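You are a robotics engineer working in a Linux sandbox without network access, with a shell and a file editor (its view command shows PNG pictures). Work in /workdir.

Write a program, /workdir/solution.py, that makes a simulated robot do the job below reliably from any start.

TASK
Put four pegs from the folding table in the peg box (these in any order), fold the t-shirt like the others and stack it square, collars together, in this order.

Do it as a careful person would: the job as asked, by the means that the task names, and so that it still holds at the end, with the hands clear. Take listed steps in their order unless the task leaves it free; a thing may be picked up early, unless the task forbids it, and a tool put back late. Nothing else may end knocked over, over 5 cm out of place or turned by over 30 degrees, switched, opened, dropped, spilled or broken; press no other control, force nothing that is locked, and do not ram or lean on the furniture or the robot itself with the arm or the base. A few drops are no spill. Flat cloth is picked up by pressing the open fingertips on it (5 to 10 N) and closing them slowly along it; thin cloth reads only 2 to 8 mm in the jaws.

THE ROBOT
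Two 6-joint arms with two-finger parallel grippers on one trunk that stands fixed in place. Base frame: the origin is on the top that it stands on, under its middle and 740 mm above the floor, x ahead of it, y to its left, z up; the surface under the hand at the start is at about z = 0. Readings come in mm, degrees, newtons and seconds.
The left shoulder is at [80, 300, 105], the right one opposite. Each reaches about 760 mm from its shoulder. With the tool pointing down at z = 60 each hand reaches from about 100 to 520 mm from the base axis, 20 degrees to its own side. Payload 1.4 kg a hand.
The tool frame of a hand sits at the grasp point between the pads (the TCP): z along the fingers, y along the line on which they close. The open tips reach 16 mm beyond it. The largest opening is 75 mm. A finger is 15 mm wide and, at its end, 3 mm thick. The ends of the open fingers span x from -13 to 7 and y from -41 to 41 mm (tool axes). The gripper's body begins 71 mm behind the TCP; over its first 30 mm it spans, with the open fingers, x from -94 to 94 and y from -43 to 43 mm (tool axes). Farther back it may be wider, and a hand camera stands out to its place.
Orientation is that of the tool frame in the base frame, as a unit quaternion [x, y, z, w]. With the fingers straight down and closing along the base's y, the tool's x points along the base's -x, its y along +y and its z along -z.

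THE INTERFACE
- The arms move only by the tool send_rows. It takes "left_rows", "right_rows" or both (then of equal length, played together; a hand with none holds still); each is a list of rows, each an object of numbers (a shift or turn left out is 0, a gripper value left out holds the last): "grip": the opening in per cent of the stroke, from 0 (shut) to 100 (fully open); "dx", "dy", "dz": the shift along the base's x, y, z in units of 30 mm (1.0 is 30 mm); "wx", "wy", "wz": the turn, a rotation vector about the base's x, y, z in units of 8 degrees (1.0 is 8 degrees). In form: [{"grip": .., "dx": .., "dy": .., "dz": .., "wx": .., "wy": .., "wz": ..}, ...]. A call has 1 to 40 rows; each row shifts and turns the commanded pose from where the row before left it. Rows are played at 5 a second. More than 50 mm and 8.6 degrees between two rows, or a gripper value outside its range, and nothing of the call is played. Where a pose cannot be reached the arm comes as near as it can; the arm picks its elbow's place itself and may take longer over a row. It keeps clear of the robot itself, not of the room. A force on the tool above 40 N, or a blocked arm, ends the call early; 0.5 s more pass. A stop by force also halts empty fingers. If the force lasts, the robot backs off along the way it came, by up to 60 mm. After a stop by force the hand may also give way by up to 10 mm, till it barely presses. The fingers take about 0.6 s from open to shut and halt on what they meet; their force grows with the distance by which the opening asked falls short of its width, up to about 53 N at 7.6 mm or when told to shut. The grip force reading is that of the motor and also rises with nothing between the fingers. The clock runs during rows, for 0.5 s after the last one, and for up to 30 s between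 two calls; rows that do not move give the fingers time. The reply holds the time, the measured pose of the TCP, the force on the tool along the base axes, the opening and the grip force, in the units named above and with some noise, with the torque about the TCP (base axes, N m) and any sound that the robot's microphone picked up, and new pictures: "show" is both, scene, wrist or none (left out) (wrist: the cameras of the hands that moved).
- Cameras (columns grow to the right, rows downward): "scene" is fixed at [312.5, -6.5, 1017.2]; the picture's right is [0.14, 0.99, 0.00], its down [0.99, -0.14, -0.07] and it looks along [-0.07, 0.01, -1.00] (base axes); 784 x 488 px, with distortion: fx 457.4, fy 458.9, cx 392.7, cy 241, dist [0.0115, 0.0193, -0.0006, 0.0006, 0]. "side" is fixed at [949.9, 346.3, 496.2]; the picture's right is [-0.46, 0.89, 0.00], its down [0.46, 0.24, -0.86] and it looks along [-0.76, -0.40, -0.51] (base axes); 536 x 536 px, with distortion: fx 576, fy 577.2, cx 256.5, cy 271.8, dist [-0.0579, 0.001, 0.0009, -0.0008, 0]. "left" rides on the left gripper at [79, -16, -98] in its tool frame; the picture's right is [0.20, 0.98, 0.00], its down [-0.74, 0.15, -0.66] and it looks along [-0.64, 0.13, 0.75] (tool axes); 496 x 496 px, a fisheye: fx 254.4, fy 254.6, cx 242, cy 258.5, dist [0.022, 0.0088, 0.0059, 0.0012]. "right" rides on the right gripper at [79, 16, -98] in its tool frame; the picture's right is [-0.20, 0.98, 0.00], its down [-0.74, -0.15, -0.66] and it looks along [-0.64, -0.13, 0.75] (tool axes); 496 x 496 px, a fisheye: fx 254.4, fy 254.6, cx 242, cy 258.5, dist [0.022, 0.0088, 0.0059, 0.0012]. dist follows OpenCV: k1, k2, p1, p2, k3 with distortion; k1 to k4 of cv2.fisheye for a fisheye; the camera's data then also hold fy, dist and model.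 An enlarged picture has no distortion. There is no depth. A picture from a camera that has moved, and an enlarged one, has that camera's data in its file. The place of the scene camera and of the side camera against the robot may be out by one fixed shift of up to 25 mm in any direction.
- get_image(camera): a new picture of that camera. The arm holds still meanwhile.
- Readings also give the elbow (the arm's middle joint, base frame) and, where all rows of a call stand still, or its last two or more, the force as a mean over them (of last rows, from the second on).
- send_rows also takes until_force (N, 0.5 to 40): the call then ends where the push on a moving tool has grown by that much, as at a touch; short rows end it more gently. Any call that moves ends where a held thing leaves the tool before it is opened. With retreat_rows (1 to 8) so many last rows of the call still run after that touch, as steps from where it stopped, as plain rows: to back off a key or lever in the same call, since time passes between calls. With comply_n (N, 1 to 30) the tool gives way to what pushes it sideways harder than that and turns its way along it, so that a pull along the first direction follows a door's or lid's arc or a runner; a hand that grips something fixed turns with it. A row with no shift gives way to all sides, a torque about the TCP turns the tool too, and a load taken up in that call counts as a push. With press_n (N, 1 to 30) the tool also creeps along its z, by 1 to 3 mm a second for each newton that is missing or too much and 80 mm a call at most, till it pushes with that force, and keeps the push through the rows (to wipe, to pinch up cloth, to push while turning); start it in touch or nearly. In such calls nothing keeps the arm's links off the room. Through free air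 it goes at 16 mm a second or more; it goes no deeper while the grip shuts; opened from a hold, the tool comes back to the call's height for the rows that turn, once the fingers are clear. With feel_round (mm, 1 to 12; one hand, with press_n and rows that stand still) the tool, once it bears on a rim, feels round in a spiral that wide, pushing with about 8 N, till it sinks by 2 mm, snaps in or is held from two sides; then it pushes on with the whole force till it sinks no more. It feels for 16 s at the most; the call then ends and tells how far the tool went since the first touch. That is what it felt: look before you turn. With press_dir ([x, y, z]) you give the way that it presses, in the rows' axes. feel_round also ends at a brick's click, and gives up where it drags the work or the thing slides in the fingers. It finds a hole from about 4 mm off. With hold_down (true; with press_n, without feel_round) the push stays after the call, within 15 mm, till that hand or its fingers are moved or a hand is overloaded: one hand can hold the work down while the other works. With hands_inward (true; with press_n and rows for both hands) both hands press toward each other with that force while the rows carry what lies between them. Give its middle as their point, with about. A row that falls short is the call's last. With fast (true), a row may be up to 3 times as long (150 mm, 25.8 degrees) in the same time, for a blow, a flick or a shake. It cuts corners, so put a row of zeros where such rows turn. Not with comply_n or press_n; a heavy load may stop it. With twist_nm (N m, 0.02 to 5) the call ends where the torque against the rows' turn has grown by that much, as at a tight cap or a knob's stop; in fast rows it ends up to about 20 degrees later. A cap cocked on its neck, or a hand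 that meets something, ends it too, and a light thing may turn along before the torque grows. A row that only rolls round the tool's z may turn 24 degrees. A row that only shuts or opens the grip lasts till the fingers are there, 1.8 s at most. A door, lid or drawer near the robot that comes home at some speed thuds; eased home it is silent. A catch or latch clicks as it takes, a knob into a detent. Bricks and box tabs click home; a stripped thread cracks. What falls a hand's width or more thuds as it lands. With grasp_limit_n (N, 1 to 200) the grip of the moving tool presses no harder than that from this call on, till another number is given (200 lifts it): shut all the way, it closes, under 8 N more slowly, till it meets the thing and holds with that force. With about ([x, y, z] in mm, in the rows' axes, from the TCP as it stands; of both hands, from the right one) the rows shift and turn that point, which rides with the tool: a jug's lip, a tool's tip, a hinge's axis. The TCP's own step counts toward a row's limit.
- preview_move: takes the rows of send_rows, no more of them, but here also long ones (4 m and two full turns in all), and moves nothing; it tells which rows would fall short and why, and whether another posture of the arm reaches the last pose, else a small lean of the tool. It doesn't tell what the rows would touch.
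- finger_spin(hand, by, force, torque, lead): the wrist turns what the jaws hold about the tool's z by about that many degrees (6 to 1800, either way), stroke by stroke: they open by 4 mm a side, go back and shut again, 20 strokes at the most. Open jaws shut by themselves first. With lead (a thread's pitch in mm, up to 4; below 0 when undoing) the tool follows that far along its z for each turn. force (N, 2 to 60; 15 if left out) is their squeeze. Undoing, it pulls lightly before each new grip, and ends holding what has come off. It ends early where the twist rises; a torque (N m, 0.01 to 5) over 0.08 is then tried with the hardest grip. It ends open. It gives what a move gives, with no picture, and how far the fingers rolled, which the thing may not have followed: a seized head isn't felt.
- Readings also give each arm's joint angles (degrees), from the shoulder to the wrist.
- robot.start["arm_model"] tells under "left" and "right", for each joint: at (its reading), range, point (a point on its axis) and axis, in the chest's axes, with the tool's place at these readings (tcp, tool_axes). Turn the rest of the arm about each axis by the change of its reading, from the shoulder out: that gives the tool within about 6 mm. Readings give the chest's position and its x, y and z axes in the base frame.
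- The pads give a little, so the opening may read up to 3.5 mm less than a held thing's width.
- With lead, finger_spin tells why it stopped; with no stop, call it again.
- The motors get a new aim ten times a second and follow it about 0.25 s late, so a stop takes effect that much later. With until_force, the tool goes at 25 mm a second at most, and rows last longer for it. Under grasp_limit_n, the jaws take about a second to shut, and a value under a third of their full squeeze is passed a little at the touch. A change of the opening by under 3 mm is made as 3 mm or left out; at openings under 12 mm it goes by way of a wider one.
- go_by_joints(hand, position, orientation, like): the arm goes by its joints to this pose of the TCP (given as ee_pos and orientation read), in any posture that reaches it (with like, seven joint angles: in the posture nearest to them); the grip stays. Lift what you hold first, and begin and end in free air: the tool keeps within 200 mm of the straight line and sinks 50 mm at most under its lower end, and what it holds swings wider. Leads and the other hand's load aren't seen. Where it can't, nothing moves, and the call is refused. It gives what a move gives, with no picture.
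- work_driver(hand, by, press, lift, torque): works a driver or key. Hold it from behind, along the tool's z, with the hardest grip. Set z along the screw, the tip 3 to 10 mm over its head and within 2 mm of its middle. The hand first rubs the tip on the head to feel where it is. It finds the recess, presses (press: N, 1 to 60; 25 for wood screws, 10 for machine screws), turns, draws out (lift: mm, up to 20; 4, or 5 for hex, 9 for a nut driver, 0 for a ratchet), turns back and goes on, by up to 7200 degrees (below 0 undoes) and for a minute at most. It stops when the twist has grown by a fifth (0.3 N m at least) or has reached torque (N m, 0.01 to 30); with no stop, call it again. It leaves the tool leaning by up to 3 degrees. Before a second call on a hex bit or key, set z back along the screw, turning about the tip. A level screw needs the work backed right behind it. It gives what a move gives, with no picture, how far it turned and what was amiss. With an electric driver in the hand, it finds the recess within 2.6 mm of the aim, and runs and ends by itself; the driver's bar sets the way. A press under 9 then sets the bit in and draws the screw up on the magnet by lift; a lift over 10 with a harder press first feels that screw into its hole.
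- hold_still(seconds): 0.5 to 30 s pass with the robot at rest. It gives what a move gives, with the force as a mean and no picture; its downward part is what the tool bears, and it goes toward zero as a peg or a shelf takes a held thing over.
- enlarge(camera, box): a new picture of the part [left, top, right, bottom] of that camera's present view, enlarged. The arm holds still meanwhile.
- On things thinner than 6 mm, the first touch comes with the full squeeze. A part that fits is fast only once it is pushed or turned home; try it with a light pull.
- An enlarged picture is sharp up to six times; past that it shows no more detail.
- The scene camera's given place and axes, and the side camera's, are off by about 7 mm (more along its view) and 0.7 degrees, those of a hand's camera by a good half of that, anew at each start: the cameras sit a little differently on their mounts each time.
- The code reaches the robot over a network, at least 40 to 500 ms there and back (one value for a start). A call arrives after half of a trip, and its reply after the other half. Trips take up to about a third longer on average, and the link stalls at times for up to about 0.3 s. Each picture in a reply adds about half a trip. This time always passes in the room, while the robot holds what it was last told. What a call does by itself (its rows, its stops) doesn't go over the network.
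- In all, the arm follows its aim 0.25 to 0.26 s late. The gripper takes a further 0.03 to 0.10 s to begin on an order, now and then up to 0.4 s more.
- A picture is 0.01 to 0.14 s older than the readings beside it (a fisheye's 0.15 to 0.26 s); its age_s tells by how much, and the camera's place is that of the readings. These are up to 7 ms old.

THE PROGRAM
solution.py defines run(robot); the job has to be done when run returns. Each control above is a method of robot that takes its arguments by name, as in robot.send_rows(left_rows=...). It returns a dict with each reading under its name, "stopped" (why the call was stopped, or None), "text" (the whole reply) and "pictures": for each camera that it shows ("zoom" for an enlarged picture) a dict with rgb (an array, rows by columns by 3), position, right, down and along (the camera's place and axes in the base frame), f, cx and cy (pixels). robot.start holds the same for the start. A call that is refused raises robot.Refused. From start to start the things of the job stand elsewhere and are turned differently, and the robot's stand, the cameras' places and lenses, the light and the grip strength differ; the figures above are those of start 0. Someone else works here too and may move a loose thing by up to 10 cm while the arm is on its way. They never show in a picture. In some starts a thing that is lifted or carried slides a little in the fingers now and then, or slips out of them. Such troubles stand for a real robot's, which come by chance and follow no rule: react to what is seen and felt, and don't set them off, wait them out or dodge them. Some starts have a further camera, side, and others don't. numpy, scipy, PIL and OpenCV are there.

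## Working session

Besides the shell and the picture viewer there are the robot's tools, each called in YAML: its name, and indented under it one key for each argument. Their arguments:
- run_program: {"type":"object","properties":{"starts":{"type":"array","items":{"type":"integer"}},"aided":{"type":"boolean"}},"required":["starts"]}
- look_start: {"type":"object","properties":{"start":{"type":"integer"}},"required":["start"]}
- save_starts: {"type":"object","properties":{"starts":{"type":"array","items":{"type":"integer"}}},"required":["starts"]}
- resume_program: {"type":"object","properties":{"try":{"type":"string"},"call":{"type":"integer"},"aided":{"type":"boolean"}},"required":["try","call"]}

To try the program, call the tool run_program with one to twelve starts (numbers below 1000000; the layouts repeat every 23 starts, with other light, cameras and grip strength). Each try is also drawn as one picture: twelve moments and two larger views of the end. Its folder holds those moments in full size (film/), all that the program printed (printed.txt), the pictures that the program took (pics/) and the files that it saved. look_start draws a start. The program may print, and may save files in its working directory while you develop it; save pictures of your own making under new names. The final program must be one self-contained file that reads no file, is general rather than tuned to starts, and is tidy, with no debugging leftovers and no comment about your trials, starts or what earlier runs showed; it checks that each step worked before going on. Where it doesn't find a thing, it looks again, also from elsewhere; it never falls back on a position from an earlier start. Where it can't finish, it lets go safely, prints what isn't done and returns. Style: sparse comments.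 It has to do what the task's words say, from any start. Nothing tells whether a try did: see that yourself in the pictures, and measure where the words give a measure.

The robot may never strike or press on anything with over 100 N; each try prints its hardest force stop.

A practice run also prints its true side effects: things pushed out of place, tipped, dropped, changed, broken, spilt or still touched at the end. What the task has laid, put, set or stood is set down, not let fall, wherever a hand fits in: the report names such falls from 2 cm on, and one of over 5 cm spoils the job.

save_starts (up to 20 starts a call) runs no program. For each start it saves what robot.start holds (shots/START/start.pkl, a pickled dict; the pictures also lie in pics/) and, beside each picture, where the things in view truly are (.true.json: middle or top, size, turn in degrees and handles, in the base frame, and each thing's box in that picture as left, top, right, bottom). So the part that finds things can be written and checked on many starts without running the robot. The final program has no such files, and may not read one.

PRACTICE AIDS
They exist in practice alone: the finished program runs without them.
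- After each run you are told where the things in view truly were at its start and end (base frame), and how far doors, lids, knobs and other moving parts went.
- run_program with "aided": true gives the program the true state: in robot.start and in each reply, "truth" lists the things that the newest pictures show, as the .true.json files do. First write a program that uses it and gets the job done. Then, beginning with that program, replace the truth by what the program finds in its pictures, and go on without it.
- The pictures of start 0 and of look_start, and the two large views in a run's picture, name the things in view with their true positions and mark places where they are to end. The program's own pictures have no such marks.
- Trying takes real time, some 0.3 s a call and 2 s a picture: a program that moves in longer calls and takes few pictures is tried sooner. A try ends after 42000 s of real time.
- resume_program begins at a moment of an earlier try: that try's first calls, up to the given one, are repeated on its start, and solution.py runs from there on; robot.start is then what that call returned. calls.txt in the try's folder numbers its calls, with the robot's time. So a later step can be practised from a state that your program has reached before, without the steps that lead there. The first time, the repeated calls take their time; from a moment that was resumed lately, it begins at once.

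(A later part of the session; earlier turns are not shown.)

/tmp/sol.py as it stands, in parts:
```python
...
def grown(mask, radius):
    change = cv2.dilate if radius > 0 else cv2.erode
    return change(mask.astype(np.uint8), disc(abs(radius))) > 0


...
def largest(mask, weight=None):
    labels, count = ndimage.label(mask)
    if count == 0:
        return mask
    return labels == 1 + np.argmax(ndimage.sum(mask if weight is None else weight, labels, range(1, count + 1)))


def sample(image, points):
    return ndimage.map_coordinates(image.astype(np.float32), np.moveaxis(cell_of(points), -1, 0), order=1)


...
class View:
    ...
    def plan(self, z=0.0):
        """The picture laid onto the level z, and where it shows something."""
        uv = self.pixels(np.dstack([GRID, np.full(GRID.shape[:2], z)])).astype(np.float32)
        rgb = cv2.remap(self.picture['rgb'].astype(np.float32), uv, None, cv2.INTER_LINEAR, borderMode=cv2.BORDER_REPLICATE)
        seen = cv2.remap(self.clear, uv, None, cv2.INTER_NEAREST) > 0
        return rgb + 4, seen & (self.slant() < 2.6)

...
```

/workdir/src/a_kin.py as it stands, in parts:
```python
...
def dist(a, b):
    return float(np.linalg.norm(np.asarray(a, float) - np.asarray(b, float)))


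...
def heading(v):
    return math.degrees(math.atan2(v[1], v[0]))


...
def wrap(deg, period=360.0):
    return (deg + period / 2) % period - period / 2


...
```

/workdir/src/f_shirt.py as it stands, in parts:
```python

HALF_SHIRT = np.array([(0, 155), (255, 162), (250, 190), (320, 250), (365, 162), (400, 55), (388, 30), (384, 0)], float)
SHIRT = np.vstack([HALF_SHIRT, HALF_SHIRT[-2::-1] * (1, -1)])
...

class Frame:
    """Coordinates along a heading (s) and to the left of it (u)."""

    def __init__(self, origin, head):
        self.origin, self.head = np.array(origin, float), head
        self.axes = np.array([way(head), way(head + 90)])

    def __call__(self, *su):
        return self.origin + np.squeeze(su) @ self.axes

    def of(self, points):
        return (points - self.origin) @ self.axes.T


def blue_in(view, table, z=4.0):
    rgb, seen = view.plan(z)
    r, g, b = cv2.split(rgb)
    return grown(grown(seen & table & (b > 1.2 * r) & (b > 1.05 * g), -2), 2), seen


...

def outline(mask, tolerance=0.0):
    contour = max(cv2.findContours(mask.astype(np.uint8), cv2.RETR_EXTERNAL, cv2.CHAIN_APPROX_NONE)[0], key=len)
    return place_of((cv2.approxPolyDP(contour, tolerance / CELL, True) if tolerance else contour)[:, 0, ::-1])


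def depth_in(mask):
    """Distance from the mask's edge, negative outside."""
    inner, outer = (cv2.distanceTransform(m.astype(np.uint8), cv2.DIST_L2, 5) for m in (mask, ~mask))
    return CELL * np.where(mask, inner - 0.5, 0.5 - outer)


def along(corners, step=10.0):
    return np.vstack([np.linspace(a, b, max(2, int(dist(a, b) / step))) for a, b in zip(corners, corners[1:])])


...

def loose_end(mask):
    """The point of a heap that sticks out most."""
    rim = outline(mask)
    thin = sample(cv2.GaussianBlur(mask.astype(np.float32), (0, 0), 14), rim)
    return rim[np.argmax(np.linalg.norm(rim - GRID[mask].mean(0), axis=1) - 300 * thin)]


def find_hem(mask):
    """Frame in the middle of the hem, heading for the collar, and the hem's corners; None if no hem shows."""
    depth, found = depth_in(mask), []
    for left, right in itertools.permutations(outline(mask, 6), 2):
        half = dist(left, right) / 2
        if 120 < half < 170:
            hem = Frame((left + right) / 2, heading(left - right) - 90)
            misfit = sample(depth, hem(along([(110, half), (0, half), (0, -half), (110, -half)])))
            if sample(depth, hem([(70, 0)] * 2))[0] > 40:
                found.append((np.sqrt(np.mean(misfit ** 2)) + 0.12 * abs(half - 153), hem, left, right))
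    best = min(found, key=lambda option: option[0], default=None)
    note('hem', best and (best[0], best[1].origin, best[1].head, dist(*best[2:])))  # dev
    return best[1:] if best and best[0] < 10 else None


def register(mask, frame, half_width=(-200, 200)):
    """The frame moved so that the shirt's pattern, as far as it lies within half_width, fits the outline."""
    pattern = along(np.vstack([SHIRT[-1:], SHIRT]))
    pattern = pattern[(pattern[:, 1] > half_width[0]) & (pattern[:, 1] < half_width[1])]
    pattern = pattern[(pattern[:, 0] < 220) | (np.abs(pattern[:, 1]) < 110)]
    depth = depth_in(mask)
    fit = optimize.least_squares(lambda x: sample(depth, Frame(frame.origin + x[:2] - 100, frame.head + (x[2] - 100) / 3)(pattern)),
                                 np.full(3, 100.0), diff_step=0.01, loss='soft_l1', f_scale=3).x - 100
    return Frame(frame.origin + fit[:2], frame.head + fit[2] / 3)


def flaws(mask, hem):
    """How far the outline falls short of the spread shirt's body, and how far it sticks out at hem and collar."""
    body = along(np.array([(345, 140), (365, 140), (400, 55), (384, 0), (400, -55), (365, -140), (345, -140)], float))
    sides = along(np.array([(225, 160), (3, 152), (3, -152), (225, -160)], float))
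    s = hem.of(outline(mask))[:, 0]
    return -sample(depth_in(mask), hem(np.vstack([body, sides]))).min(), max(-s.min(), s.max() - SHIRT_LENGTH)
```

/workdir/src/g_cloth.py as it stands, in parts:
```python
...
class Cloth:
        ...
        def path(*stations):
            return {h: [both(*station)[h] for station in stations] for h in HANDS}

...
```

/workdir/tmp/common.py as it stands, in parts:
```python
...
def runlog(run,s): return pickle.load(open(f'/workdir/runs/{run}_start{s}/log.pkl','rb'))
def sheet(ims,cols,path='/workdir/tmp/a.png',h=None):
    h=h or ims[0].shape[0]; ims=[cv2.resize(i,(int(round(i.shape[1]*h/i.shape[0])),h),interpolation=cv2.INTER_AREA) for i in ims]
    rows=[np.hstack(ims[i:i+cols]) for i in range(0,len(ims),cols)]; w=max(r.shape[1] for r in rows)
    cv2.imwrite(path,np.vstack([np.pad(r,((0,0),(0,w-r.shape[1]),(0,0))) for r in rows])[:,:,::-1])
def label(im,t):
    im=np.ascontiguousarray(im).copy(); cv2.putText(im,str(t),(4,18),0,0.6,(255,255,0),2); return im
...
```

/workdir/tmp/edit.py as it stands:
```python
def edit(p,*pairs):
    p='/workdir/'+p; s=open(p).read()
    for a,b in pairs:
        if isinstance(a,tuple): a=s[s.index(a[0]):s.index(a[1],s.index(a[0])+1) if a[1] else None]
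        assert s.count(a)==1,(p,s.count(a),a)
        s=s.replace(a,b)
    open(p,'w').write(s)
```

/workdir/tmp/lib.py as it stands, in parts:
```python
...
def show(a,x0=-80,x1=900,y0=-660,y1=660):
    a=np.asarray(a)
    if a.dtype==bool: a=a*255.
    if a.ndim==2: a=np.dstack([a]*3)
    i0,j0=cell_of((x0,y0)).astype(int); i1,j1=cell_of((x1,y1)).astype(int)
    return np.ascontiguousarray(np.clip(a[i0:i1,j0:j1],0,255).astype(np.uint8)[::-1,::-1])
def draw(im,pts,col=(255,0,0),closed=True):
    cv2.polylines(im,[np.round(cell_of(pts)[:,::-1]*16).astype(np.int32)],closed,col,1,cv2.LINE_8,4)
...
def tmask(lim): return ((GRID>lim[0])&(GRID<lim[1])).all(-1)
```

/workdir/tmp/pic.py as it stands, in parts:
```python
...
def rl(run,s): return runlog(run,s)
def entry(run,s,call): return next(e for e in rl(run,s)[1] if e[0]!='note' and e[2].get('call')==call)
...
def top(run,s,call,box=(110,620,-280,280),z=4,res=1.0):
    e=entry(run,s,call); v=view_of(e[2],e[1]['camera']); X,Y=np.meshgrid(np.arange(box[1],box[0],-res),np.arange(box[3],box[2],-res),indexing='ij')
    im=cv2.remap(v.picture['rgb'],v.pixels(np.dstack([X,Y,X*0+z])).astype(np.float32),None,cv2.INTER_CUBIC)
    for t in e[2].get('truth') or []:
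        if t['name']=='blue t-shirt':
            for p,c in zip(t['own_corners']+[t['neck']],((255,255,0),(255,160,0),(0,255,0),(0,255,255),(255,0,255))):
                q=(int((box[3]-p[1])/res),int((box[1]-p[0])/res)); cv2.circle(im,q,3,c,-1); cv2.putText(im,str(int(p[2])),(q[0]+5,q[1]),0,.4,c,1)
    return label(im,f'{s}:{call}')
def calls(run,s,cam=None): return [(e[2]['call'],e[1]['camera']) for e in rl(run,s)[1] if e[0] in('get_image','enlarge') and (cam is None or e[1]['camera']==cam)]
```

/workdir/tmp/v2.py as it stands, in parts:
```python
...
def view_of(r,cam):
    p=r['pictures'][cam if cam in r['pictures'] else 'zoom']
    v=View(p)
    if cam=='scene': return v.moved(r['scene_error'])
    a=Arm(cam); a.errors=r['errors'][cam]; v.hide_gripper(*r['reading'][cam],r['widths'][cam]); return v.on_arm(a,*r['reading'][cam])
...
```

```bash
cd /workdir; ls runs | grep -E '^00[7-9]' | tr '\n' ' '; echo; grep -l "strip" runs/009_*/log.txt; cat tmp/seq.py; cat tmp/pic.py; cat tmp/lib.py; cat tmp/v2.py; cat src/exp6.py | head -30
```

```text
007_start0 007_start1 007_start10 007_start13 007_start16 007_start19 007_start21 007_start22 007_start3 007_start4 007_start5 007_start8 008_start1 008_start10 008_start13 008_start15 008_start19 008_start2 008_start21 008_start22 008_start4 008_start5 008_start7 008_start8 009_start0 009_start1 009_start11 009_start12 009_start18 009_start19 009_start2 009_start20 009_start4 009_start5 009_start7 009_start8 
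runs/009_start1/log.txt
runs/009_start18/log.txt
runs/009_start7/log.txt
from lib import *
from v2 import view_of
def shots(run,s,box=(60,660,-340,340),h=230,kinds=('enlarge',)):
    st,L=runlog(run,s); out=[]; last=None; pins=[]
    for name,kw,r in L:
        if name in kinds:
            cam=kw['camera']
            im=np.ascontiguousarray(np.clip(view_of(r,cam).plan(4)[0],0,255).astype(np.uint8))
            T=[t for t in r.get('truth') or [] if t['name']=='blue t-shirt']
            if T:
                for p,c in zip(T[0]['own_corners']+[T[0]['neck']],((255,255,0),(255,160,0),(0,255,0),(0,255,255),(255,0,255))): dot(im,p[:2],c,3)
            out.append([im,r['call']]); 
        if name=='note' and kw[0]=='pinch' and out:
            for w in kw[1].values(): draw(out[-1][0],np.array([w[:2]-17*way(w[3]+90),w[:2]+17*way(w[3]+90)]),(255,0,0))
    return [label(show(im,*box),f'{s}:{n}') for im,n in out]
if __name__=='__main__':
    ims=[]
    for s in sys.argv[2].split(','): ims+=shots(sys.argv[1],int(s))
    sheet(ims,8,h=215)
from lib import *
from v2 import view_of
import functools
@functools.lru_cache(4)
def rl(run,s): return runlog(run,s)
def entry(run,s,call): return next(e for e in rl(run,s)[1] if e[0]!='note' and e[2].get('call')==call)
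def raw(run,s,call):
    e=entry(run,s,call); return label(next(iter(e[2]['pictures'].values()))['rgb'],f'{s}:{call}')
def top(run,s,call,box=(110,620,-280,280),z=4,res=1.0):
    e=entry(run,s,call); v=view_of(e[2],e[1]['camera']); X,Y=np.meshgrid(np.arange(box[1],box[0],-res),np.arange(box[3],box[2],-res),indexing='ij')
    im=cv2.remap(v.picture['rgb'],v.pixels(np.dstack([X,Y,X*0+z])).astype(np.float32),None,cv2.INTER_CUBIC)
    for t in e[2].get('truth') or []:
        if t['name']=='blue t-shirt':
            for p,c in zip(t['own_corners']+[t['neck']],((255,255,0),(255,160,0),(0,255,0),(0,255,255),(255,0,255))):
                q=(int((box[3]-p[1])/res),int((box[1]-p[0])/res)); cv2.circle(im,q,3,c,-1); cv2.putText(im,str(int(p[2])),(q[0]+5,q[1]),0,.4,c,1)
    return label(im,f'{s}:{call}')
def calls(run,s,cam=None): return [(e[2]['call'],e[1]['camera']) for e in rl(run,s)[1] if e[0] in('get_image','enlarge') and (cam is None or e[1]['camera']==cam)]
import sys,glob; sys.path.insert(0,'/workdir/tmp')
from common import *
import time
for f in sorted(glob.glob('/workdir/src/[a-j]_*.py')): exec(compile(open(f).read(),f,'exec'))
def show(a,x0=-80,x1=900,y0=-660,y1=660):
    a=np.asarray(a)
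    if a.dtype==bool: a=a*255.
    if a.ndim==2: a=np.dstack([a]*3)
    i0,j0=cell_of((x0,y0)).astype(int); i1,j1=cell_of((x1,y1)).astype(int)
    return np.ascontiguousarray(np.clip(a[i0:i1,j0:j1],0,255).astype(np.uint8)[::-1,::-1])
def draw(im,pts,col=(255,0,0),closed=True):
    cv2.polylines(im,[np.round(cell_of(pts)[:,::-1]*16).astype(np.int32)],closed,col,1,cv2.LINE_8,4)
def dot(im,p,col=(255,0,0),r=3): cv2.circle(im,tuple(np.round(cell_of(p)[::-1]).astype(int).tolist()),r,col,-1)
def tmask(lim): return ((GRID>lim[0])&(GRID<lim[1])).all(-1)
from lib import *
def view_of(r,cam):
    p=r['pictures'][cam if cam in r['pictures'] else 'zoom']
    v=View(p)
    if cam=='scene': return v.moved(r['scene_error'])
    a=Arm(cam); a.errors=r['errors'][cam]; v.hide_gripper(*r['reading'][cam],r['widths'][cam]); return v.on_arm(a,*r['reading'][cam])
if __name__=='__main__':
  ims=[]
  for s in (0,3,4,13,19,21):
    st,L=runlog('007',s)
    k=[i for i,l in enumerate(L) if l[0]=='note' and l[1][0]=='pile'][-1]; pile=L[k][1][2]
    n,kw,r=L[k-1]; v=view_of(r,kw['camera']); im=np.clip(v.plan(34)[0],0,255).astype(np.uint8).copy()
    draw(im,rectangle(*pile)); c=pile[0]
    ims.append(label(cv2.resize(show(im,c[0]-170,c[0]+170,c[1]-170,c[1]+170),(400,400)),s))
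    t=[t for t in st['truth'] if 'yellow' in t['name']]; print(s,np.round(pile[0]),np.round(pile[1:]),t and (t[0]['centre'],t[0]['size'],t[0]['yaw']))
  for s in (0,3,4,13,19,21):
    st,L=runlog('007',s)
    n,kw,r=[l for l in L if l[0]=='get_image' and l[1]['camera']=='scene'][1]
    v=view_of(r,'scene'); im=np.clip(v.plan(8)[0],0,255).astype(np.uint8).copy()
    for p,rr in (((0,0),50),((60,300),35),((60,-300),35)): draw(im,np.array([np.array(p)+rr*way(a) for a in range(0,360,20)]))
    ims.append(label(cv2.resize(show(im,-80,300,-380,380),(800,400)),s))
  sheet(ims[:6],6,'/workdir/tmp/a.png',300); sheet(ims[6:],3,'/workdir/tmp/b.png',300)
  cv2.imwrite('/workdir/tmp/a.png',np.vstack([cv2.imread('/workdir/tmp/a.png'),cv2.imread('/workdir/tmp/b.png')]))

def truths(rig,tag):
    r=rig.call('get_image',camera='scene'); T={t['name']:t for t in r.get('truth') or []}
    if not any('yellow' in n for n in T):
        for h in HANDS:
            r=rig.call('get_image',camera=h); T.update({t['name']:t for t in r.get('truth') or []})
    note('TRUTH',tag,[(n[7:10],t['centre'],t['yaw']) for n,t in T.items() if 'folded' in n])
def poke(rig,hand,p,z,toward,opening=0,lean0=15):
    arm=rig.arms[hand]; az=arm.radial(p); best=None
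    body=np.array(list(itertools.product((-94,94),(-43,43),(-71,-101))))
    for extra in range(0,70,3):
        for yaw in ([az+r for r in (0,-45,45,-90,90)] if not opening else sorted(arm.yaws(p,toward+90),key=lambda y:abs(y-az))):
            w=waypoint(p,0,yaw,lean0*way(toward)+extra*way(az)); R=attitude(w); w[:3]=at(p,z)-14*R[:,2]
            if arm.margin(w)>4 and w[2]+(body@R[2]).min()>12: return w
def run(robot):
    try:
        rig=Rig(robot); B=Bench(rig); B.survey()
        try: B.stow_pegs(); B.clear_box()
        except Failed as e: note('FAILED',e); print(e)
        rig.park()
        c,psi,L,W=B.pile; P=Frame(c,psi); short=c[0]>620; hand='right' if short else 'left'
        k=int(abs(robot.start['pictures']['scene']['position'][0])*10)%3; out=[]
        grid=list(itertools.product(((190,-20),(150,-20),(350,-20),(560,-20),(450,150),(500,250),(300,200),(550,-100),(500,-200),(520,50)),(0,-20,20,-45,-70,-90),(20,70,280),(20,30)))
        for p,head,z,lean in grid[k::3]:
            F=Frame(p,head); g={h:rig.arms[h].fitted(waypoint(F(0,64*SIDE[h]),z,head-90*SIDE[h],lean*way(head-90*SIDE[h]))) for h in HANDS}
            if any(w is None for w in g.values()): out.append((p,head,z,lean,None,'far')); continue
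            rig.can_follow({h:[w] for h,w in g.items()}); out.append((p,head,z,lean,g,_LOG[-1][2]['text'] if _LOG[-1][0]=='preview_move' else 'refused'))
        note('previews',len(out)); _LOG.append(('previews',out,{}))
        truths(rig,'before')
        p=c-(unit(c-rig.arms[hand].base)*45 if short else 0); w=poke(rig,hand,p,42,0,0,0); d=-45*unit(c-rig.arms[hand].base) if short else -40*way(psi)
```

```bash
cd /workdir; cat tmp/common.py; cat tmp/dry2.py; cat tmp/edit.py; ls sim tmp | tr '\n' ' '
```

```text
import pickle,cv2,numpy as np,json
def load(s): return pickle.load(open(f'/workdir/shots/{s}/start.pkl','rb'))
def truth(s,c='scene'): return json.load(open(f'/workdir/shots/{s}/pics/000_{c}.true.json'))['things']
def project(cam,P):
    P=np.asarray(P,float); d=P-np.asarray(cam['position'])
    x=d@np.asarray(cam['right']); y=d@np.asarray(cam['down']); z=d@np.asarray(cam['along'])
    k=cam.get('dist'); fy=cam.get('fy',cam['f'])
    if cam.get('model')=='fisheye':
        r=np.hypot(x,y)+1e-9; t=np.arctan2(r,z); t2=t*t
        s=t*(1+t2*(k[0]+t2*(k[1]+t2*(k[2]+t2*k[3]))))/r; a=x*s; b=y*s
    else:
        z=np.maximum(z,1e-3); a=x/z; b=y/z
        if k is not None:
            r2=np.minimum(a*a+b*b,2); g=1+r2*(k[0]+r2*(k[1]+r2*k[4]))
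            a,b=a*g+2*k[2]*a*b+k[3]*(r2+2*a*a), b*g+k[2]*(r2+2*b*b)+2*k[3]*a*b
    return np.stack([cam['f']*a+cam['cx'],fy*b+cam['cy']],-1)
def top(cam,z=0,x0=-100,x1=1000,y0=-700,y1=700,res=2.):
    xs=np.arange(x1,x0,-res); ys=np.arange(y1,y0,-res)
    X,Y=np.meshgrid(xs,ys,indexing='ij'); uv=project(cam,np.stack([X,Y,np.full_like(X,z)],-1)).astype(np.float32)
    return cv2.remap(cam['rgb'],uv[...,0],uv[...,1],cv2.INTER_LINEAR)
def runlog(run,s): return pickle.load(open(f'/workdir/runs/{run}_start{s}/log.pkl','rb'))
def sheet(ims,cols,path='/workdir/tmp/a.png',h=None):
    h=h or ims[0].shape[0]; ims=[cv2.resize(i,(int(round(i.shape[1]*h/i.shape[0])),h),interpolation=cv2.INTER_AREA) for i in ims]
    rows=[np.hstack(ims[i:i+cols]) for i in range(0,len(ims),cols)]; w=max(r.shape[1] for r in rows)
    cv2.imwrite(path,np.vstack([np.pad(r,((0,0),(0,w-r.shape[1]),(0,0))) for r in rows])[:,:,::-1])
def label(im,t):
    im=np.ascontiguousarray(im).copy(); cv2.putText(im,str(t),(4,18),0,0.6,(255,255,0),2); return im
import os
for _f in ('a','b'):
    if os.path.exists(f'/workdir/tmp/{_f}.png'): os.remove(f'/workdir/tmp/{_f}.png')
import sys,os; sys.path.insert(0,'/workdir/tmp')
from common import *
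from scipy.spatial.transform import Rotation as Rot
import copy
class Fake:
    class Refused(Exception): pass
    def __init__(s,n):
        s.start=load(n); s.st={k:v for k,v in s.start.items() if k!='pictures'}; s.t=0
    def rep(s,**k): return dict(s.st,stopped=None,text='',pictures=k)
    def send_rows(s,**kw):
        for h in('left','right'):
            for r in kw.get(h+'_rows',[]):
                s.st[h+'_ee_pos']=np.array(s.st[h+'_ee_pos'])+30*np.array([r.get(k,0) for k in('dx','dy','dz')])
                s.st[h+'_orientation']=(Rot.from_rotvec(8*np.array([r.get(k,0) for k in('wx','wy','wz')]),degrees=True)*Rot.from_quat(s.st[h+'_orientation'])).as_quat()
                if 'grip' in r: s.st[h+'_width']=max(r['grip']*.75,10)
        return s.rep()
    def preview_move(s,**kw): return dict(text='ok')
    def get_image(s,camera):
        p=dict(s.start['pictures'][camera])
        if camera!='scene':
            R0=Rot.from_quat(s.start[camera+'_orientation']).as_matrix(); R=Rot.from_quat(s.st[camera+'_orientation']).as_matrix()@R0.T
            p['position']=np.array(s.st[camera+'_ee_pos'])+R@(np.array(p['position'])-s.start[camera+'_ee_pos'])
            for k in('right','down','along'): p[k]=R@np.array(p[k])
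            # render from scene picture
            v,u=np.indices((496,496)); a=(u-p['cx'])/p['f']; b=(v-p['cy'])/p['f']; r=np.hypot(a,b)+1e-9; t=r/(1+p['dist'][0]*r*r)
            d=np.stack([a/r*np.sin(t),b/r*np.sin(t),np.cos(t)],-1)@np.stack([p['right'],p['down'],p['along']])
            P=p['position']-d*p['position'][2]/np.minimum(d[...,2:],-1e-3)
            uv=project(s.start['pictures']['scene'],P).astype(np.float32)
            p['rgb']=cv2.remap(s.start['pictures']['scene']['rgb'],uv,None,cv2.INTER_LINEAR)
        return s.rep(**{camera:p})
    def enlarge(s,camera,box): return s.rep(zoom=s.start['pictures'][camera])
os.makedirs('/workdir/tmp/dry',exist_ok=True); os.chdir('/workdir/tmp/dry')
ns={}; exec(compile(open('/workdir/solution.py').read(),'solution.py','exec'),ns); ns['dump']=lambda r:None
ns['run'](Fake(int(sys.argv[1])))
def edit(p,*pairs):
    p='/workdir/'+p; s=open(p).read()
    for a,b in pairs:
        if isinstance(a,tuple): a=s[s.index(a[0]):s.index(a[1],s.index(a[0])+1) if a[1] else None]
        assert s.count(a)==1,(p,s.count(a),a)
        s=s.replace(a,b)
    open(p,'w').write(s)
sim: cloth.py fake.py go.py heaps jit.py packet_a.npy packet_b.npy packet_c.npy t0.py t1.py t2.py t3.py t4.py t5.py t6.py t7.py t8.py  tmp: a.png a2.png a8.png cal1.pkl cal1.py cal2.pkl cal2.py cal3.py cal4.py cal5.py cal_0.pkl cal_1.pkl cal_10.pkl cal_13.pkl cal_16.pkl cal_19.pkl cal_21.pkl cal_22.pkl cal_3.pkl cal_4.pkl cal_5.pkl cal_8.pkl cd.pkl cd.py cf.pkl cf.py cg.py ch.py ci.py cj.py ck.py common.py cs.pkl dry dry.py dry2.py edit.py kin.py lib.py log.pkl log.txt m0.png m12.png m18.png m6.png mont.py mont2.py pic.py prev.py pv.py q.py q2.py q3.py s1.png s1.py s2.png s2.py seq.py sq.py t0.png t1.py t12.png v1.py v2.py v3.py v4.py v5.py v6.py v7.py 
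```

```bash
cd /workdir/tmp; cat > q.py <<'E'
from pic import *
ims=[]
for s in (1,7,18):
    c=calls('009',s); 
    st,L=rl('009',s)
    k=[i for i,l in enumerate(L) if l[0]=='note' and l[1][0] in('left folded','strip','packet','open')]
    print(s,[(L[i][1][0]) for i in k])
    en=[n for n,cam in c if cam=='scene' and entry('009',s,n)[0]=='enlarge']
    print(en)
    for n in en[-4:]: ims.append(top('009',s,n,box=(110,680,-300,280),res=1.3))
sheet(ims,4,h=400)
E
python3 q.py
```

```text
1 ['open', 'open', 'left folded', 'strip', 'packet']
[105, 114, 126, 137, 150, 200, 213, 224]
7 ['open', 'open', 'left folded', 'open', 'open', 'left folded', 'strip', 'packet']
[117, 126, 137, 148, 159, 170, 183, 247, 264, 277, 320, 331]
18 ['open', 'open', 'left folded', 'strip', 'open', 'open']
[119, 128, 139, 150, 161, 172, 182, 195, 206, 215, 224, 236, 249, 261, 274, 283, 294, 305, 318]
```

View /workdir/tmp/a.png

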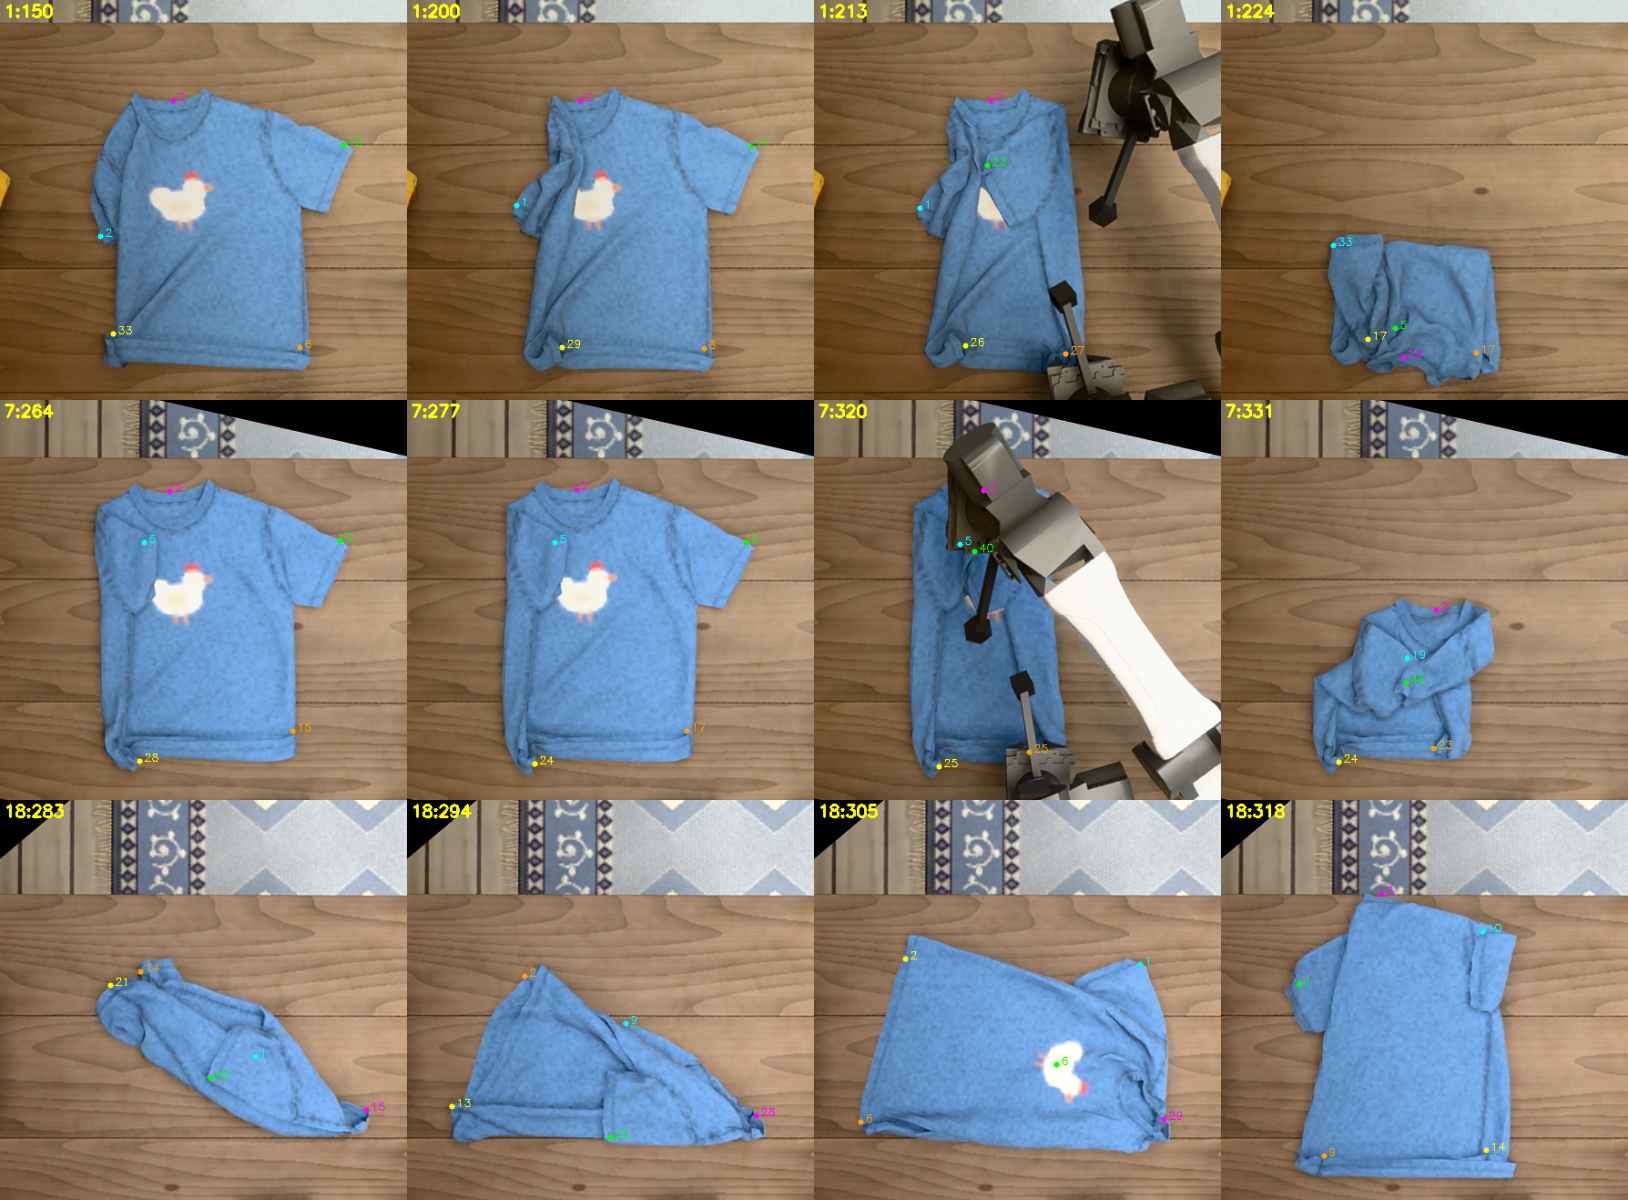

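```bash
cd /workdir; grep -n -A22 "^strip" runs/009_start7/log.txt | grep -v "preview_move\|# shirt" | cut -c1-260; echo; grep -n -A22 "^strip" runs/009_start1/log.txt | grep -v "preview_move\|# shirt" | cut -c1-260
```

```text
479:strip [358.3, 61.9] 16.38 404.05 243.98
480-  #321 t=382.8 +7s send_rows 16 r[117, -602, 204] w25.6 F[1, -2, 1]
481-  #322 t=387.2 +6s send_rows 19 l[467, 80, 299] w0.0 F[2, -1, 2]
482-  #323 t=None +1s get_image left 
484-TRUTH strip 323 [['blue t-shi', [360.0, 39.0, 8.0], None, None]]
486-pinch {'left': [402.5, 140.8, 16.9, -73.6, 7.9, -26.9], 'right': [448.6, 20.9, 16.9, 106.4, -7.9, 26.9]}
487-  #325 t=391.3 +6s send_rows 14 l[401, 139, 89] w35.0 F[7, -2, 2] r[444, 24, 89] w34.4 F[-10, -5, -4]
488-  #326 t=393.0 +16s send_rows 5 l[402, 138, 22] w35.2 F[-2, 2, 8] r[446, 23, 18] w34.4 F[8, 5, 5]
489-lacking {'left': 0.0, 'right': 0.0}
490-  #327 t=394.8 +41s send_rows 5 l[396, 132, 21] w2.2 F[2, 1, 6] r[438, 23, 18] w3.2 F[10, 6, 4]
491-  #328 t=397.8 +63s send_rows 12 l[251, 94, 38] w2.2 F[0, 1, 1] r[275, -27, 35] w3.2 F[1, 0, 1]
492-turned {'left': [-1.4, -2.1, 4.9], 'right': [-2.6, 2.5, 2.3]}
493-  #329 t=399.9 +38s send_rows 7 l[249, 96, 140] w26.4 F[0, 0, -2] r[273, -27, 140] w26.2 F[-5, -5, -3]
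494-  #330 t=403.5 +8s send_rows 15 l[113, 599, 201] w26.4 F[0, -1, -1] r[112, -597, 201] w26.2 F[0, 2, -1]
495-  #331 t=None +1s enlarge scene  1.47 times; it has an f, cx and cy of its own
497-mask
498-packet [[273.2, 20.2], 13.27] 229.93 279.38 2977.6
499-  #332 t=407.9 +8s send_rows 15 l[280, 5, 303] w0.0 F[-1, 1, -2]
500-  #333 t=None +1s get_image left 

340:strip [349.8, 14.3] 1.55 400.49 233.65
341-  #214 t=313.2 +7s send_rows 14 r[121, -599, 202] w25.9 F[0, -2, 2]
342-  #215 t=317.0 +8s send_rows 15 l[464, 2, 303] w0.0 F[-1, 0, -2]
343-  #216 t=None +1s get_image left 
345-TRUTH strip 216 [['blue t-shi', [343.0, 13.0, 9.0], None, None]]
347-pinch {'left': [524.1, 72.6, 16.9, -88.5, 0.8, -28.0], 'right': [520.2, -55.6, 16.9, 91.5, -0.8, 28.0]}
348-  #218 t=321.1 +6s send_rows 14 l[523, 72, 86] w35.0 F[9, -2, 2] r[511, -55, 84] w35.0 F[-13, -5, -6]
349-  #219 t=322.7 +14s send_rows 5 l[523, 70, 16] w35.0 F[6, -1, 5] r[513, -55, 18] w35.2 F[5, 2, 6]
350-lacking {'left': 0.0, 'right': 0.0}
351-  #220 t=324.6 +31s send_rows 5 l[514, 69, 17] w2.2 F[3, 0, 4] r[506, -53, 19] w3.0 F[-9, -5, 0]
352-  #221 t=329.0 +90s send_rows 19 l[158, 61, 38] w2.1 F[0, 0, 1] r[168, -60, 40] w3.0 F[0, 0, 3]
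353-turned {'left': [-0.9, -1.3, 4.8], 'right': [-1.7, 4.6, 6.8]}
354-  #222 t=331.0 +41s send_rows 7 l[157, 62, 139] w26.1 F[-1, 0, -3] r[166, -64, 139] w25.9 F[-2, -2, -3]
355-  #223 t=334.7 +20s send_rows 15 l[113, 597, 204] w26.1 F[0, 4, 3] r[110, -597, 205] w25.9 F[0, 0, 0]
356-  #224 t=None +1s enlarge scene  1.68 times; it has an f, cx and cy of its own
358-mask
359-packet [[240.1, 4.7], -8.36] 194.37 254.94 2466.64
360-  #225 t=339.0 +6s send_rows 15 r[249, 19, 298] w0.0 F[-1, -1, -1]
361-  #226 t=None +2s get_image right 
```

```bash
cd /workdir; cat tmp/q2.py | head -50; echo ------; cat tmp/q3.py | head -50; echo -----; cat sim/fake.py | head -80
```

```text
from pic import *
ims=[]
for s in range(23):
    st=load(s); v=View(st['pictures']['scene']); tab=np.ones(GRID.shape[:2],bool)&(GRID[...,0]<800)&(np.abs(GRID[...,1])<330)&(GRID[...,0]>100)
------
from pic import *
def lobe(mask,a=12,b=30):
    blunt=grown(grown(mask,-a),a); rim=outline(largest(blunt)); out=-sample(depth_in(grown(grown(mask,-b),b)),rim)
    i=out.argmax(); far=np.linalg.norm(rim-rim[i],axis=1)>50
    return rim[i],out[i],out[far].max()
ims=[]
for s in range(40):
    st=load(s); v=View(st['pictures']['scene']); t=[t for t in truth(s) if t['name']=='blue t-shirt']
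    if not t: continue
    t=t[0]; c=np.array(t['centre'][:2]); m=shirt_mask(v,np.linalg.norm(GRID-c,axis=-1)<170)
    if m.sum()<4500: continue
    p,a,b=lobe(m)
    im=np.ascontiguousarray(np.clip(v.plan(4)[0],0,255).astype(np.uint8)); draw(im,outline(m),(255,255,255)); dot(im,p,(255,0,0),3); dot(im,t['own_corners'][3][:2],(0,255,255),2)
    ims.append(label(cv2.resize(show(im,c[0]-150,c[0]+150,c[1]-150,c[1]+150),(200,200)),f'{s} {a:.0f} {b:.0f}'))
sheet(ims,10)
for s in (0,1,2,5,7,12,18,20,4,8,11,19):
    st,L=runlog('009',s)
    i=next(i for i,e in enumerate(L) if e[0]=='note' and e[1][0]=='mask'); m=np.unpackbits(L[i][1][1])[:GRID[...,0].size].reshape(GRID.shape[:2])>0
    e=next(e for e in L[:i][::-1] if e[0]=='enlarge'); t=[t for t in e[2]['truth'] if t['name']=='blue t-shirt'][0]
    print(s,[(round(dist(r[0],t['own_corners'][3][:2])),round(r[1]),round(r[2])) for r in (lobe(m,12,30),lobe(m,12,24),lobe(m,14,26),lobe(m,14,22))])
-----
import sys,os; sys.path.insert(0,'/workdir/tmp'); sys.path.insert(0,'/workdir/sim')
from common import *
from cloth import Cloth as Sheet
from scipy.spatial.transform import Rotation as Rot
import math
H=('left','right')
def layout(n):
    T={t['name']:t for c in('left','right','scene') for t in truth(n,c)}
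    y=T.get('folded yellow t-shirt'); short=y['centre'][0]>620
    lim=np.array([[-50,-350],[950,350]]) if short else np.array([[-50,{3:-460,21:-460,6:-560,13:-560}.get(n%23,-358)],[650,0]],float)
    if not short: lim[1,1]=lim[0,1]+1000
    return lim,(np.array(y['centre'][:2]),y['yaw']+90,219.,181.),np.array(T['blue t-shirt']['centre'][:2]),np.array(T['blue t-shirt']['own_corners'][3][:2])
def wy(d): return np.array([math.cos(math.radians(d)),math.sin(math.radians(d))])
class Fake:
    class Refused(Exception): pass
    def __init__(s,n,seed=0,heap='sleeve',noise=2.5,**kw):
        s.rng=np.random.default_rng(seed); s.start=load(n); s.lim,s.pile,hc,tip=layout(n); s.t=0; s.awake=0; s.film=[]; s.events=[]
        s.c=c=Sheet(**kw); m=s.lim.mean(0); d=(s.lim[1]-s.lim[0])/2
        c.set_obstacles([(*m,0,*d,0)])
        s.cmd={h:(np.array(s.start[h+'_ee_pos'],float),Rot.from_quat(s.start[h+'_orientation'])) for h in H}
        s.pose=dict(s.cmd); s.w={h:75. for h in H}; s.wc=dict(s.w); s.hold={h:None for h in H}; s.err={h:s.rng.normal(0,noise,3)*(1,1,.5) for h in H}
        s.home={h:s.cmd[h] for h in H}; s.sleep=False; s.rec=False
        if heap in('sleeve','random'): s.make_heap(hc,tip,heap,seed)
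        c.set_obstacles([(*m,0,*d,0),(*s.pile[0],s.pile[1],110,91,42)])
    def make_heap(s,hc,tip,kind,seed):
        c=s.c; f=f'/workdir/sim/heaps/{kind}{seed%12}.npy'; r=np.random.default_rng(seed%12)
        if not os.path.exists(f):
            OB=c.OB; c.set_obstacles([(0,0,0,2000,2000,0)])
            uv=(242,85) if kind=='sleeve' else c.uv[r.integers(c.n)]
            c.place(np.c_[c.uv-uv,np.full(c.n,3)]); i=np.argsort(np.linalg.norm(c.uv-uv,axis=1))[:3]; p0=c.p[i].copy(); a=r.uniform(0,6.3); k=r.uniform(4,9)
            for j in range(90): c.advance(.02,{'a':(i,p0+(0,0,6.2*j))})
            for j in range(200):
                t=j/199; R=60*min(1,4*t); c.advance(.02,{'a':(i,p0+(R*math.cos(a+k*t),R*math.sin(a+k*t),552-490*t))})
            p0=c.p[i].copy(); m=c.p.mean(0); d=p0.mean(0)[:2]-m[:2]; d/=np.linalg.norm(d); e=np.r_[m[:2]+d*135,8]-p0.mean(0)
            if kind=='sleeve':
                for j in range(40): c.advance(.02,{'a':(i,p0+e*(j+1)/40)})
            for j in range(50): c.advance(.02)
            os.makedirs('/workdir/sim/heaps',exist_ok=True); np.save(f,c.p); c.OB=OB
        p=np.load(f); p[:,:2]-=p[:,:2].mean(0); d=p[c.near((250,80)),:2]; e=tip-hc
        p[:,:2]=p[:,:2]@Rot.from_euler('z',math.atan2(e[1],e[0])-math.atan2(d[1],d[0])).as_matrix()[:2,:2].T+hc
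        q=(p[:,:2]-s.pile[0])@np.array([wy(s.pile[1]),wy(s.pile[1]+90)]).T; away=hc-s.pile[0]; away/=np.linalg.norm(away)
        for _ in range(40):
            if (np.abs((p[:,:2]-s.pile[0])@np.array([wy(s.pile[1]),wy(s.pile[1]+90)]).T)<(125,106)).all(1).any(): p[:,:2]+=5*away
        c.place(p); s.sleep=True
    def flat(s,origin,head,front_up=False):
        c=s.c; c.place(np.c_[origin+(400-c.uv[:,1:])*wy(head)+c.uv[:,:1]*wy(head+90)*(-1 if front_up else 1),np.full(c.n,2.)]); s.sleep=True
    def ground(s,p):
        q=(p[:2]-s.pile[0])@np.array([wy(s.pile[1]),wy(s.pile[1]+90)]).T
        return 42 if (np.abs(q)<(110,91)).all() else 0
    def tick(s,cmd,wc):
        c=s.c; P={}; s.t+=.02
        for h in H:
            p,R=cmd[h]; p=p+s.err[h]; M=R.as_matrix(); low=16*-M[2,2]+6*abs(M[2,0])+(s.w[h]/2+2)*abs(M[2,1]); g=s.ground(p+16*M[:,2])
            if p[2]-low<g+1: p=np.r_[p[:2],g+1+low]
            P[h]=[p,M]
        if all(s.hold[h] for h in H):
            (i,a),(j,b)=[(s.hold[h]['ids'],P[h][0]+s.hold[h]['now']@P[h][1].T) for h in H]
            ex=np.linalg.norm(a[:,None]-b,axis=2)-1.015*np.linalg.norm(c.uv[i][:,None]-c.uv[j],axis=2)
            if ex.max()>0:
                d=b.mean(0)-a.mean(0); d*=ex.max()/2/np.linalg.norm(d); P['left'][0]=P['left'][0]+d; P['right'][0]=P['right'][0]-d
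        T={}; near=False
        for h in H:
            p,M=P[h]; s.pose[h]=(p-s.err[h],cmd[h][1]); k=s.hold[h]; w=s.w[h]
            near|=p[2]<220 and np.abs(c.p-p).max(1).min()<90
            if wc[h]<w-.1 and k is None and near and w>8 and p[2]-s.ground(p)<50:
                q=(c.p-p)@M; tips=p+16*M[:,2]; rel=c.p-tips; ex=np.cross(M[:,1],(0,0,1)); ex/=np.linalg.norm(ex)
                ids=np.nonzero((np.abs(rel@ex)<8.5)&(np.abs(q[:,1])<w/2+2)&(rel[:,2]>-3)&(rel[:,2]<32))[0]
                if len(ids)>=3 and np.ptp(q[ids,1])>7:
                    q=q[ids]; y=q[:,1]; mid=(y.max()+y.min())/2; half=np.ptp(y)/2; zz=rel[ids,2]-rel[ids,2].min(); e=q.copy()
                    top=zz.max(); e[:,1]=np.clip((y-mid)/6,-1,1)*(3+(top-zz)*.7); e+=np.outer(half-np.abs(y-mid),M[2])*.9
                    k=s.hold[h]=dict(ids=ids,a=q,b=e,w0=w,wid=max(2.2,2.2*len(ids)/9),now=q); s.events.append((round(s.t,1),h,'pinch',len(ids),np.round(c.uv[ids].mean(0)),np.round(np.ptp(c.uv[ids],axis=0))))
            s.w[h]=w=max(w+np.clip(wc[h]-w,-2.5,2.5),k['wid'] if k else 0)
            if k:
                if wc[h]>k['wid']+4 and wc[h]>=w and k.get('shut'): s.hold[h]=None
                else:
                    f=np.clip((k['w0']-w)/max(k['w0']-k['wid'],1),0,1); k['shut']=k.get('shut') or f>.95
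                    k['now']=k['a']+(k['b']-k['a'])*f; t=p+k['now']@M.T; t[:,2]=np.maximum(t[:,2],2); T[h]=(k['ids'],t)
        if T: s.sleep=False
        if near or not s.sleep: s.awake+=.02
        if not s.sleep:
```

```bash
cd /workdir; cp -r src src_009; python3 - <<'E'
import sys; sys.path.insert(0,'tmp')
from edit import edit
edit('src/f_shirt.py',
(("HALF_SHIRT =","\n\n\nclass Frame"),'''HALF_SHIRT = np.array([(0, 155), (285, 160), (278, 205), (362, 245), (405, 150), (432, 55), (420, 30), (416, 0)], float)
SHIRT = np.vstack([HALF_SHIRT, HALF_SHIRT[-2::-1] * (1, -1)])
SHIRT_LENGTH = 432.0'''),
(("def blue_in","def outline"),'''def cloth_in(view, table, z=4.0):
    """Where a view shows the shirt, where its white print, and where anything at all."""
    rgb, seen = view.plan(z)
    r, g, b = cv2.split(rgb)
    blue = grown(grown(seen & table & (b > 1.2 * r) & (b > 1.05 * g), -2), 2)
    within = ndimage.binary_fill_holes(grown(grown(blue, 20), -20))
    white = grown(grown(seen & within & ~blue & (r < 1.5 * b) & (g > 1.1 * np.median(g[blue] if blue.any() else g)), -2), 2)
    return blue | white, white, seen


def shirt_mask(view, table, z=4.0):
    return ndimage.binary_fill_holes(largest(cloth_in(view, table, z)[0]))


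'''),
(("def loose_end",None),'''def loose_end(mask):
    """The tip of the lobe that sticks out most from a heap, and by how much it does."""
    rim = outline(largest(grown(grown(mask, -12), 12)))
    beyond = -sample(depth_in(grown(grown(mask, -30), 30)), rim)
    return rim[beyond.argmax()], beyond.max()


def farthest(mask, point):
    rim = outline(mask)
    return rim[np.argmax(np.linalg.norm(rim - point, axis=1))]


def find_hem(mask, head, tolerance):
    """Frame in the middle of the hem, about along a heading, and the hem's corners; None if no such hem shows."""
    depth, found = depth_in(mask), []
    for left, right in itertools.permutations(outline(mask, 6), 2):
        half = dist(left, right) / 2
        hem = Frame((left + right) / 2, heading(left - right) - 90)
        if 120 < half < 170 and abs(wrap(hem.head - head)) < 40 and sample(depth, hem([(70, 0)] * 2))[0] > 40:
            misfit = sample(depth, hem(along([(110, half), (0, half), (0, -half), (110, -half)])))
            found.append((np.sqrt(np.mean(misfit ** 2)) + 0.12 * abs(half - 153), hem, left, right))
    best = min(found, key=lambda option: option[0], default=None)
    note('hem', best and (best[0], best[1].origin, best[1].head, dist(*best[2:])))  # dev
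    return best[1:] if best and best[0] < tolerance else None


def register(mask, frame, limits=(-200, 200)):
    """The frame moved so that the shirt's sides and neck, as far as they lie within limits across it, fit the outline."""
    pattern = along(np.vstack([SHIRT[-1:], SHIRT]))
    s, u = pattern.T
    pattern = pattern[(u > limits[0]) & (u < limits[1]) & (s > 60) & ((s < 250) | (np.abs(u) < 120))]
    depth = depth_in(mask)
    fit = optimize.least_squares(lambda x: sample(depth, Frame(frame.origin + x[:2] - 100, frame.head + (x[2] - 100) / 3)(pattern)),
                                 np.full(3, 100.0), diff_step=0.01, loss='soft_l1', f_scale=3).x - 100
    return Frame(frame.origin + fit[:2], frame.head + fit[2] / 3)


def flaws(mask, hem):
    """How far the outline misses that of the spread shirt, at the body and at the sleeves."""
    half = along(np.array([(45, 0), (45, 155), (250, 160), (385, 135), (432, 55), (416, 0)], float))
    depth, s = depth_in(mask), hem.of(outline(mask))[:, 0]
    body = max(-sample(depth, hem(np.vstack([half, half * (1, -1)]))).min(), -s.min(), s.max() - SHIRT_LENGTH)
    return body, -sample(depth, hem([(335, 215), (335, -215)])).min()
'''))
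E
cd tmp; cat > q.py <<'E'
from pic import *
def note(*a): pass
import lib; lib.note=note
ims=[]
for run,ss in (('009',(0,1,2,5,7,12,18,20,4,8,11,19)),):
  for s in ss:
    st,L=runlog(run,s); row=[]
    fr=[e for e in L if e[0]=='note' and e[1][0]=='frame']
    if not fr: continue
    F=Frame(*fr[0][1][1:3]); lim=[e for e in L if e[0]=='note' and e[1][0]=='table'][-1][1][1].reshape(2,2); tab=tmask(lim)
    for i,e in enumerate(L):
        if e[0]=='enlarge':
            v=view_of(e[2],'scene'); c,w,seen=cloth_in(v,tab); m=shirt_mask(v,tab)
            if m.sum()<3000: continue
            a=find_hem(m,F.head,7.5); b=find_hem(m,F.head+180,9)
            row.append(f"{e[2]['call']}:{(w&m).sum()}{'N' if a else ''}{'F' if b else ''}")
            if a:
                fit=register(m,a[0]); im=np.ascontiguousarray(np.clip(v.plan(4)[0],0,255).astype(np.uint8)); draw(im,fit(SHIRT),(255,0,0))
                f=flaws(m,fit); ims.append(label(cv2.resize(show(im,80,680,-300,300),(400,400)),f"{s}:{e[2]['call']} {f[0]:.0f} {f[1]:.0f}"))
    print(s,' '.join(row))
sheet(ims,6,h=300)
E
python3 q.py
```

```text
0 179:0 188:0 199:0 210:0 222:0 234:0 243:0 254:533 265:0 276:440 285:0
1 105:0 114:5 126:414 137:0 150:934N 200:724 213:295 224:0
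2 136:0 145:0 156:0 167:0 178:0 189:0 200:0 211:0 222:0 234:966 249:952 258:0 268:0 279:0F 289:973N 304:588
5 140:0 149:0 161:0 172:0 183:0 193:914N 204:954 217:867 260:857 269:55 280:0 291:0F 301:0N 316:0
7 117:0 126:0 137:0 148:951 159:0F 170:973N 183:614 247:623 264:895 277:855 320:198 331:0
12 108:0 117:0 128:0 139:866 151:0 163:732 172:0 183:75 197:0F 208:966N 238:511 284:514 330:515 376:512 422:515 468:512 514:512 560:514 606:513 652:513 698:513 744:513
18 119:0 128:0 139:0 150:896 161:0 172:297F 182:0N 195:0 206:0 215:0 224:0 236:0 249:0 261:0 274:0 283:0 294:0 305:816 318:0
20 107:0 116:0 126:0 137:0F 163:0 175:0N 186:0 197:0 207:0 220:0 232:869
4 106:0 115:0 126:0 140:0 154:127 168:0F 182:991N 249:989N
8 112:0 124:0 134:0 148:283 161:0 174:1025N 245:1020N
11 111:0 120:0 131:0 143:0 155:0 167:664 176:0 187:0 199:0 210:0F 221:0N 236:0 282:0 314:0 346:0 378:0 410:0 442:0 474:0 506:0 538:0 570:0 602:0
19 140:0 149:0 160:0 174:927 186:0F 197:927N 242:704 288:713 298:0 308:940 319:0F 330:957N 345:25
```

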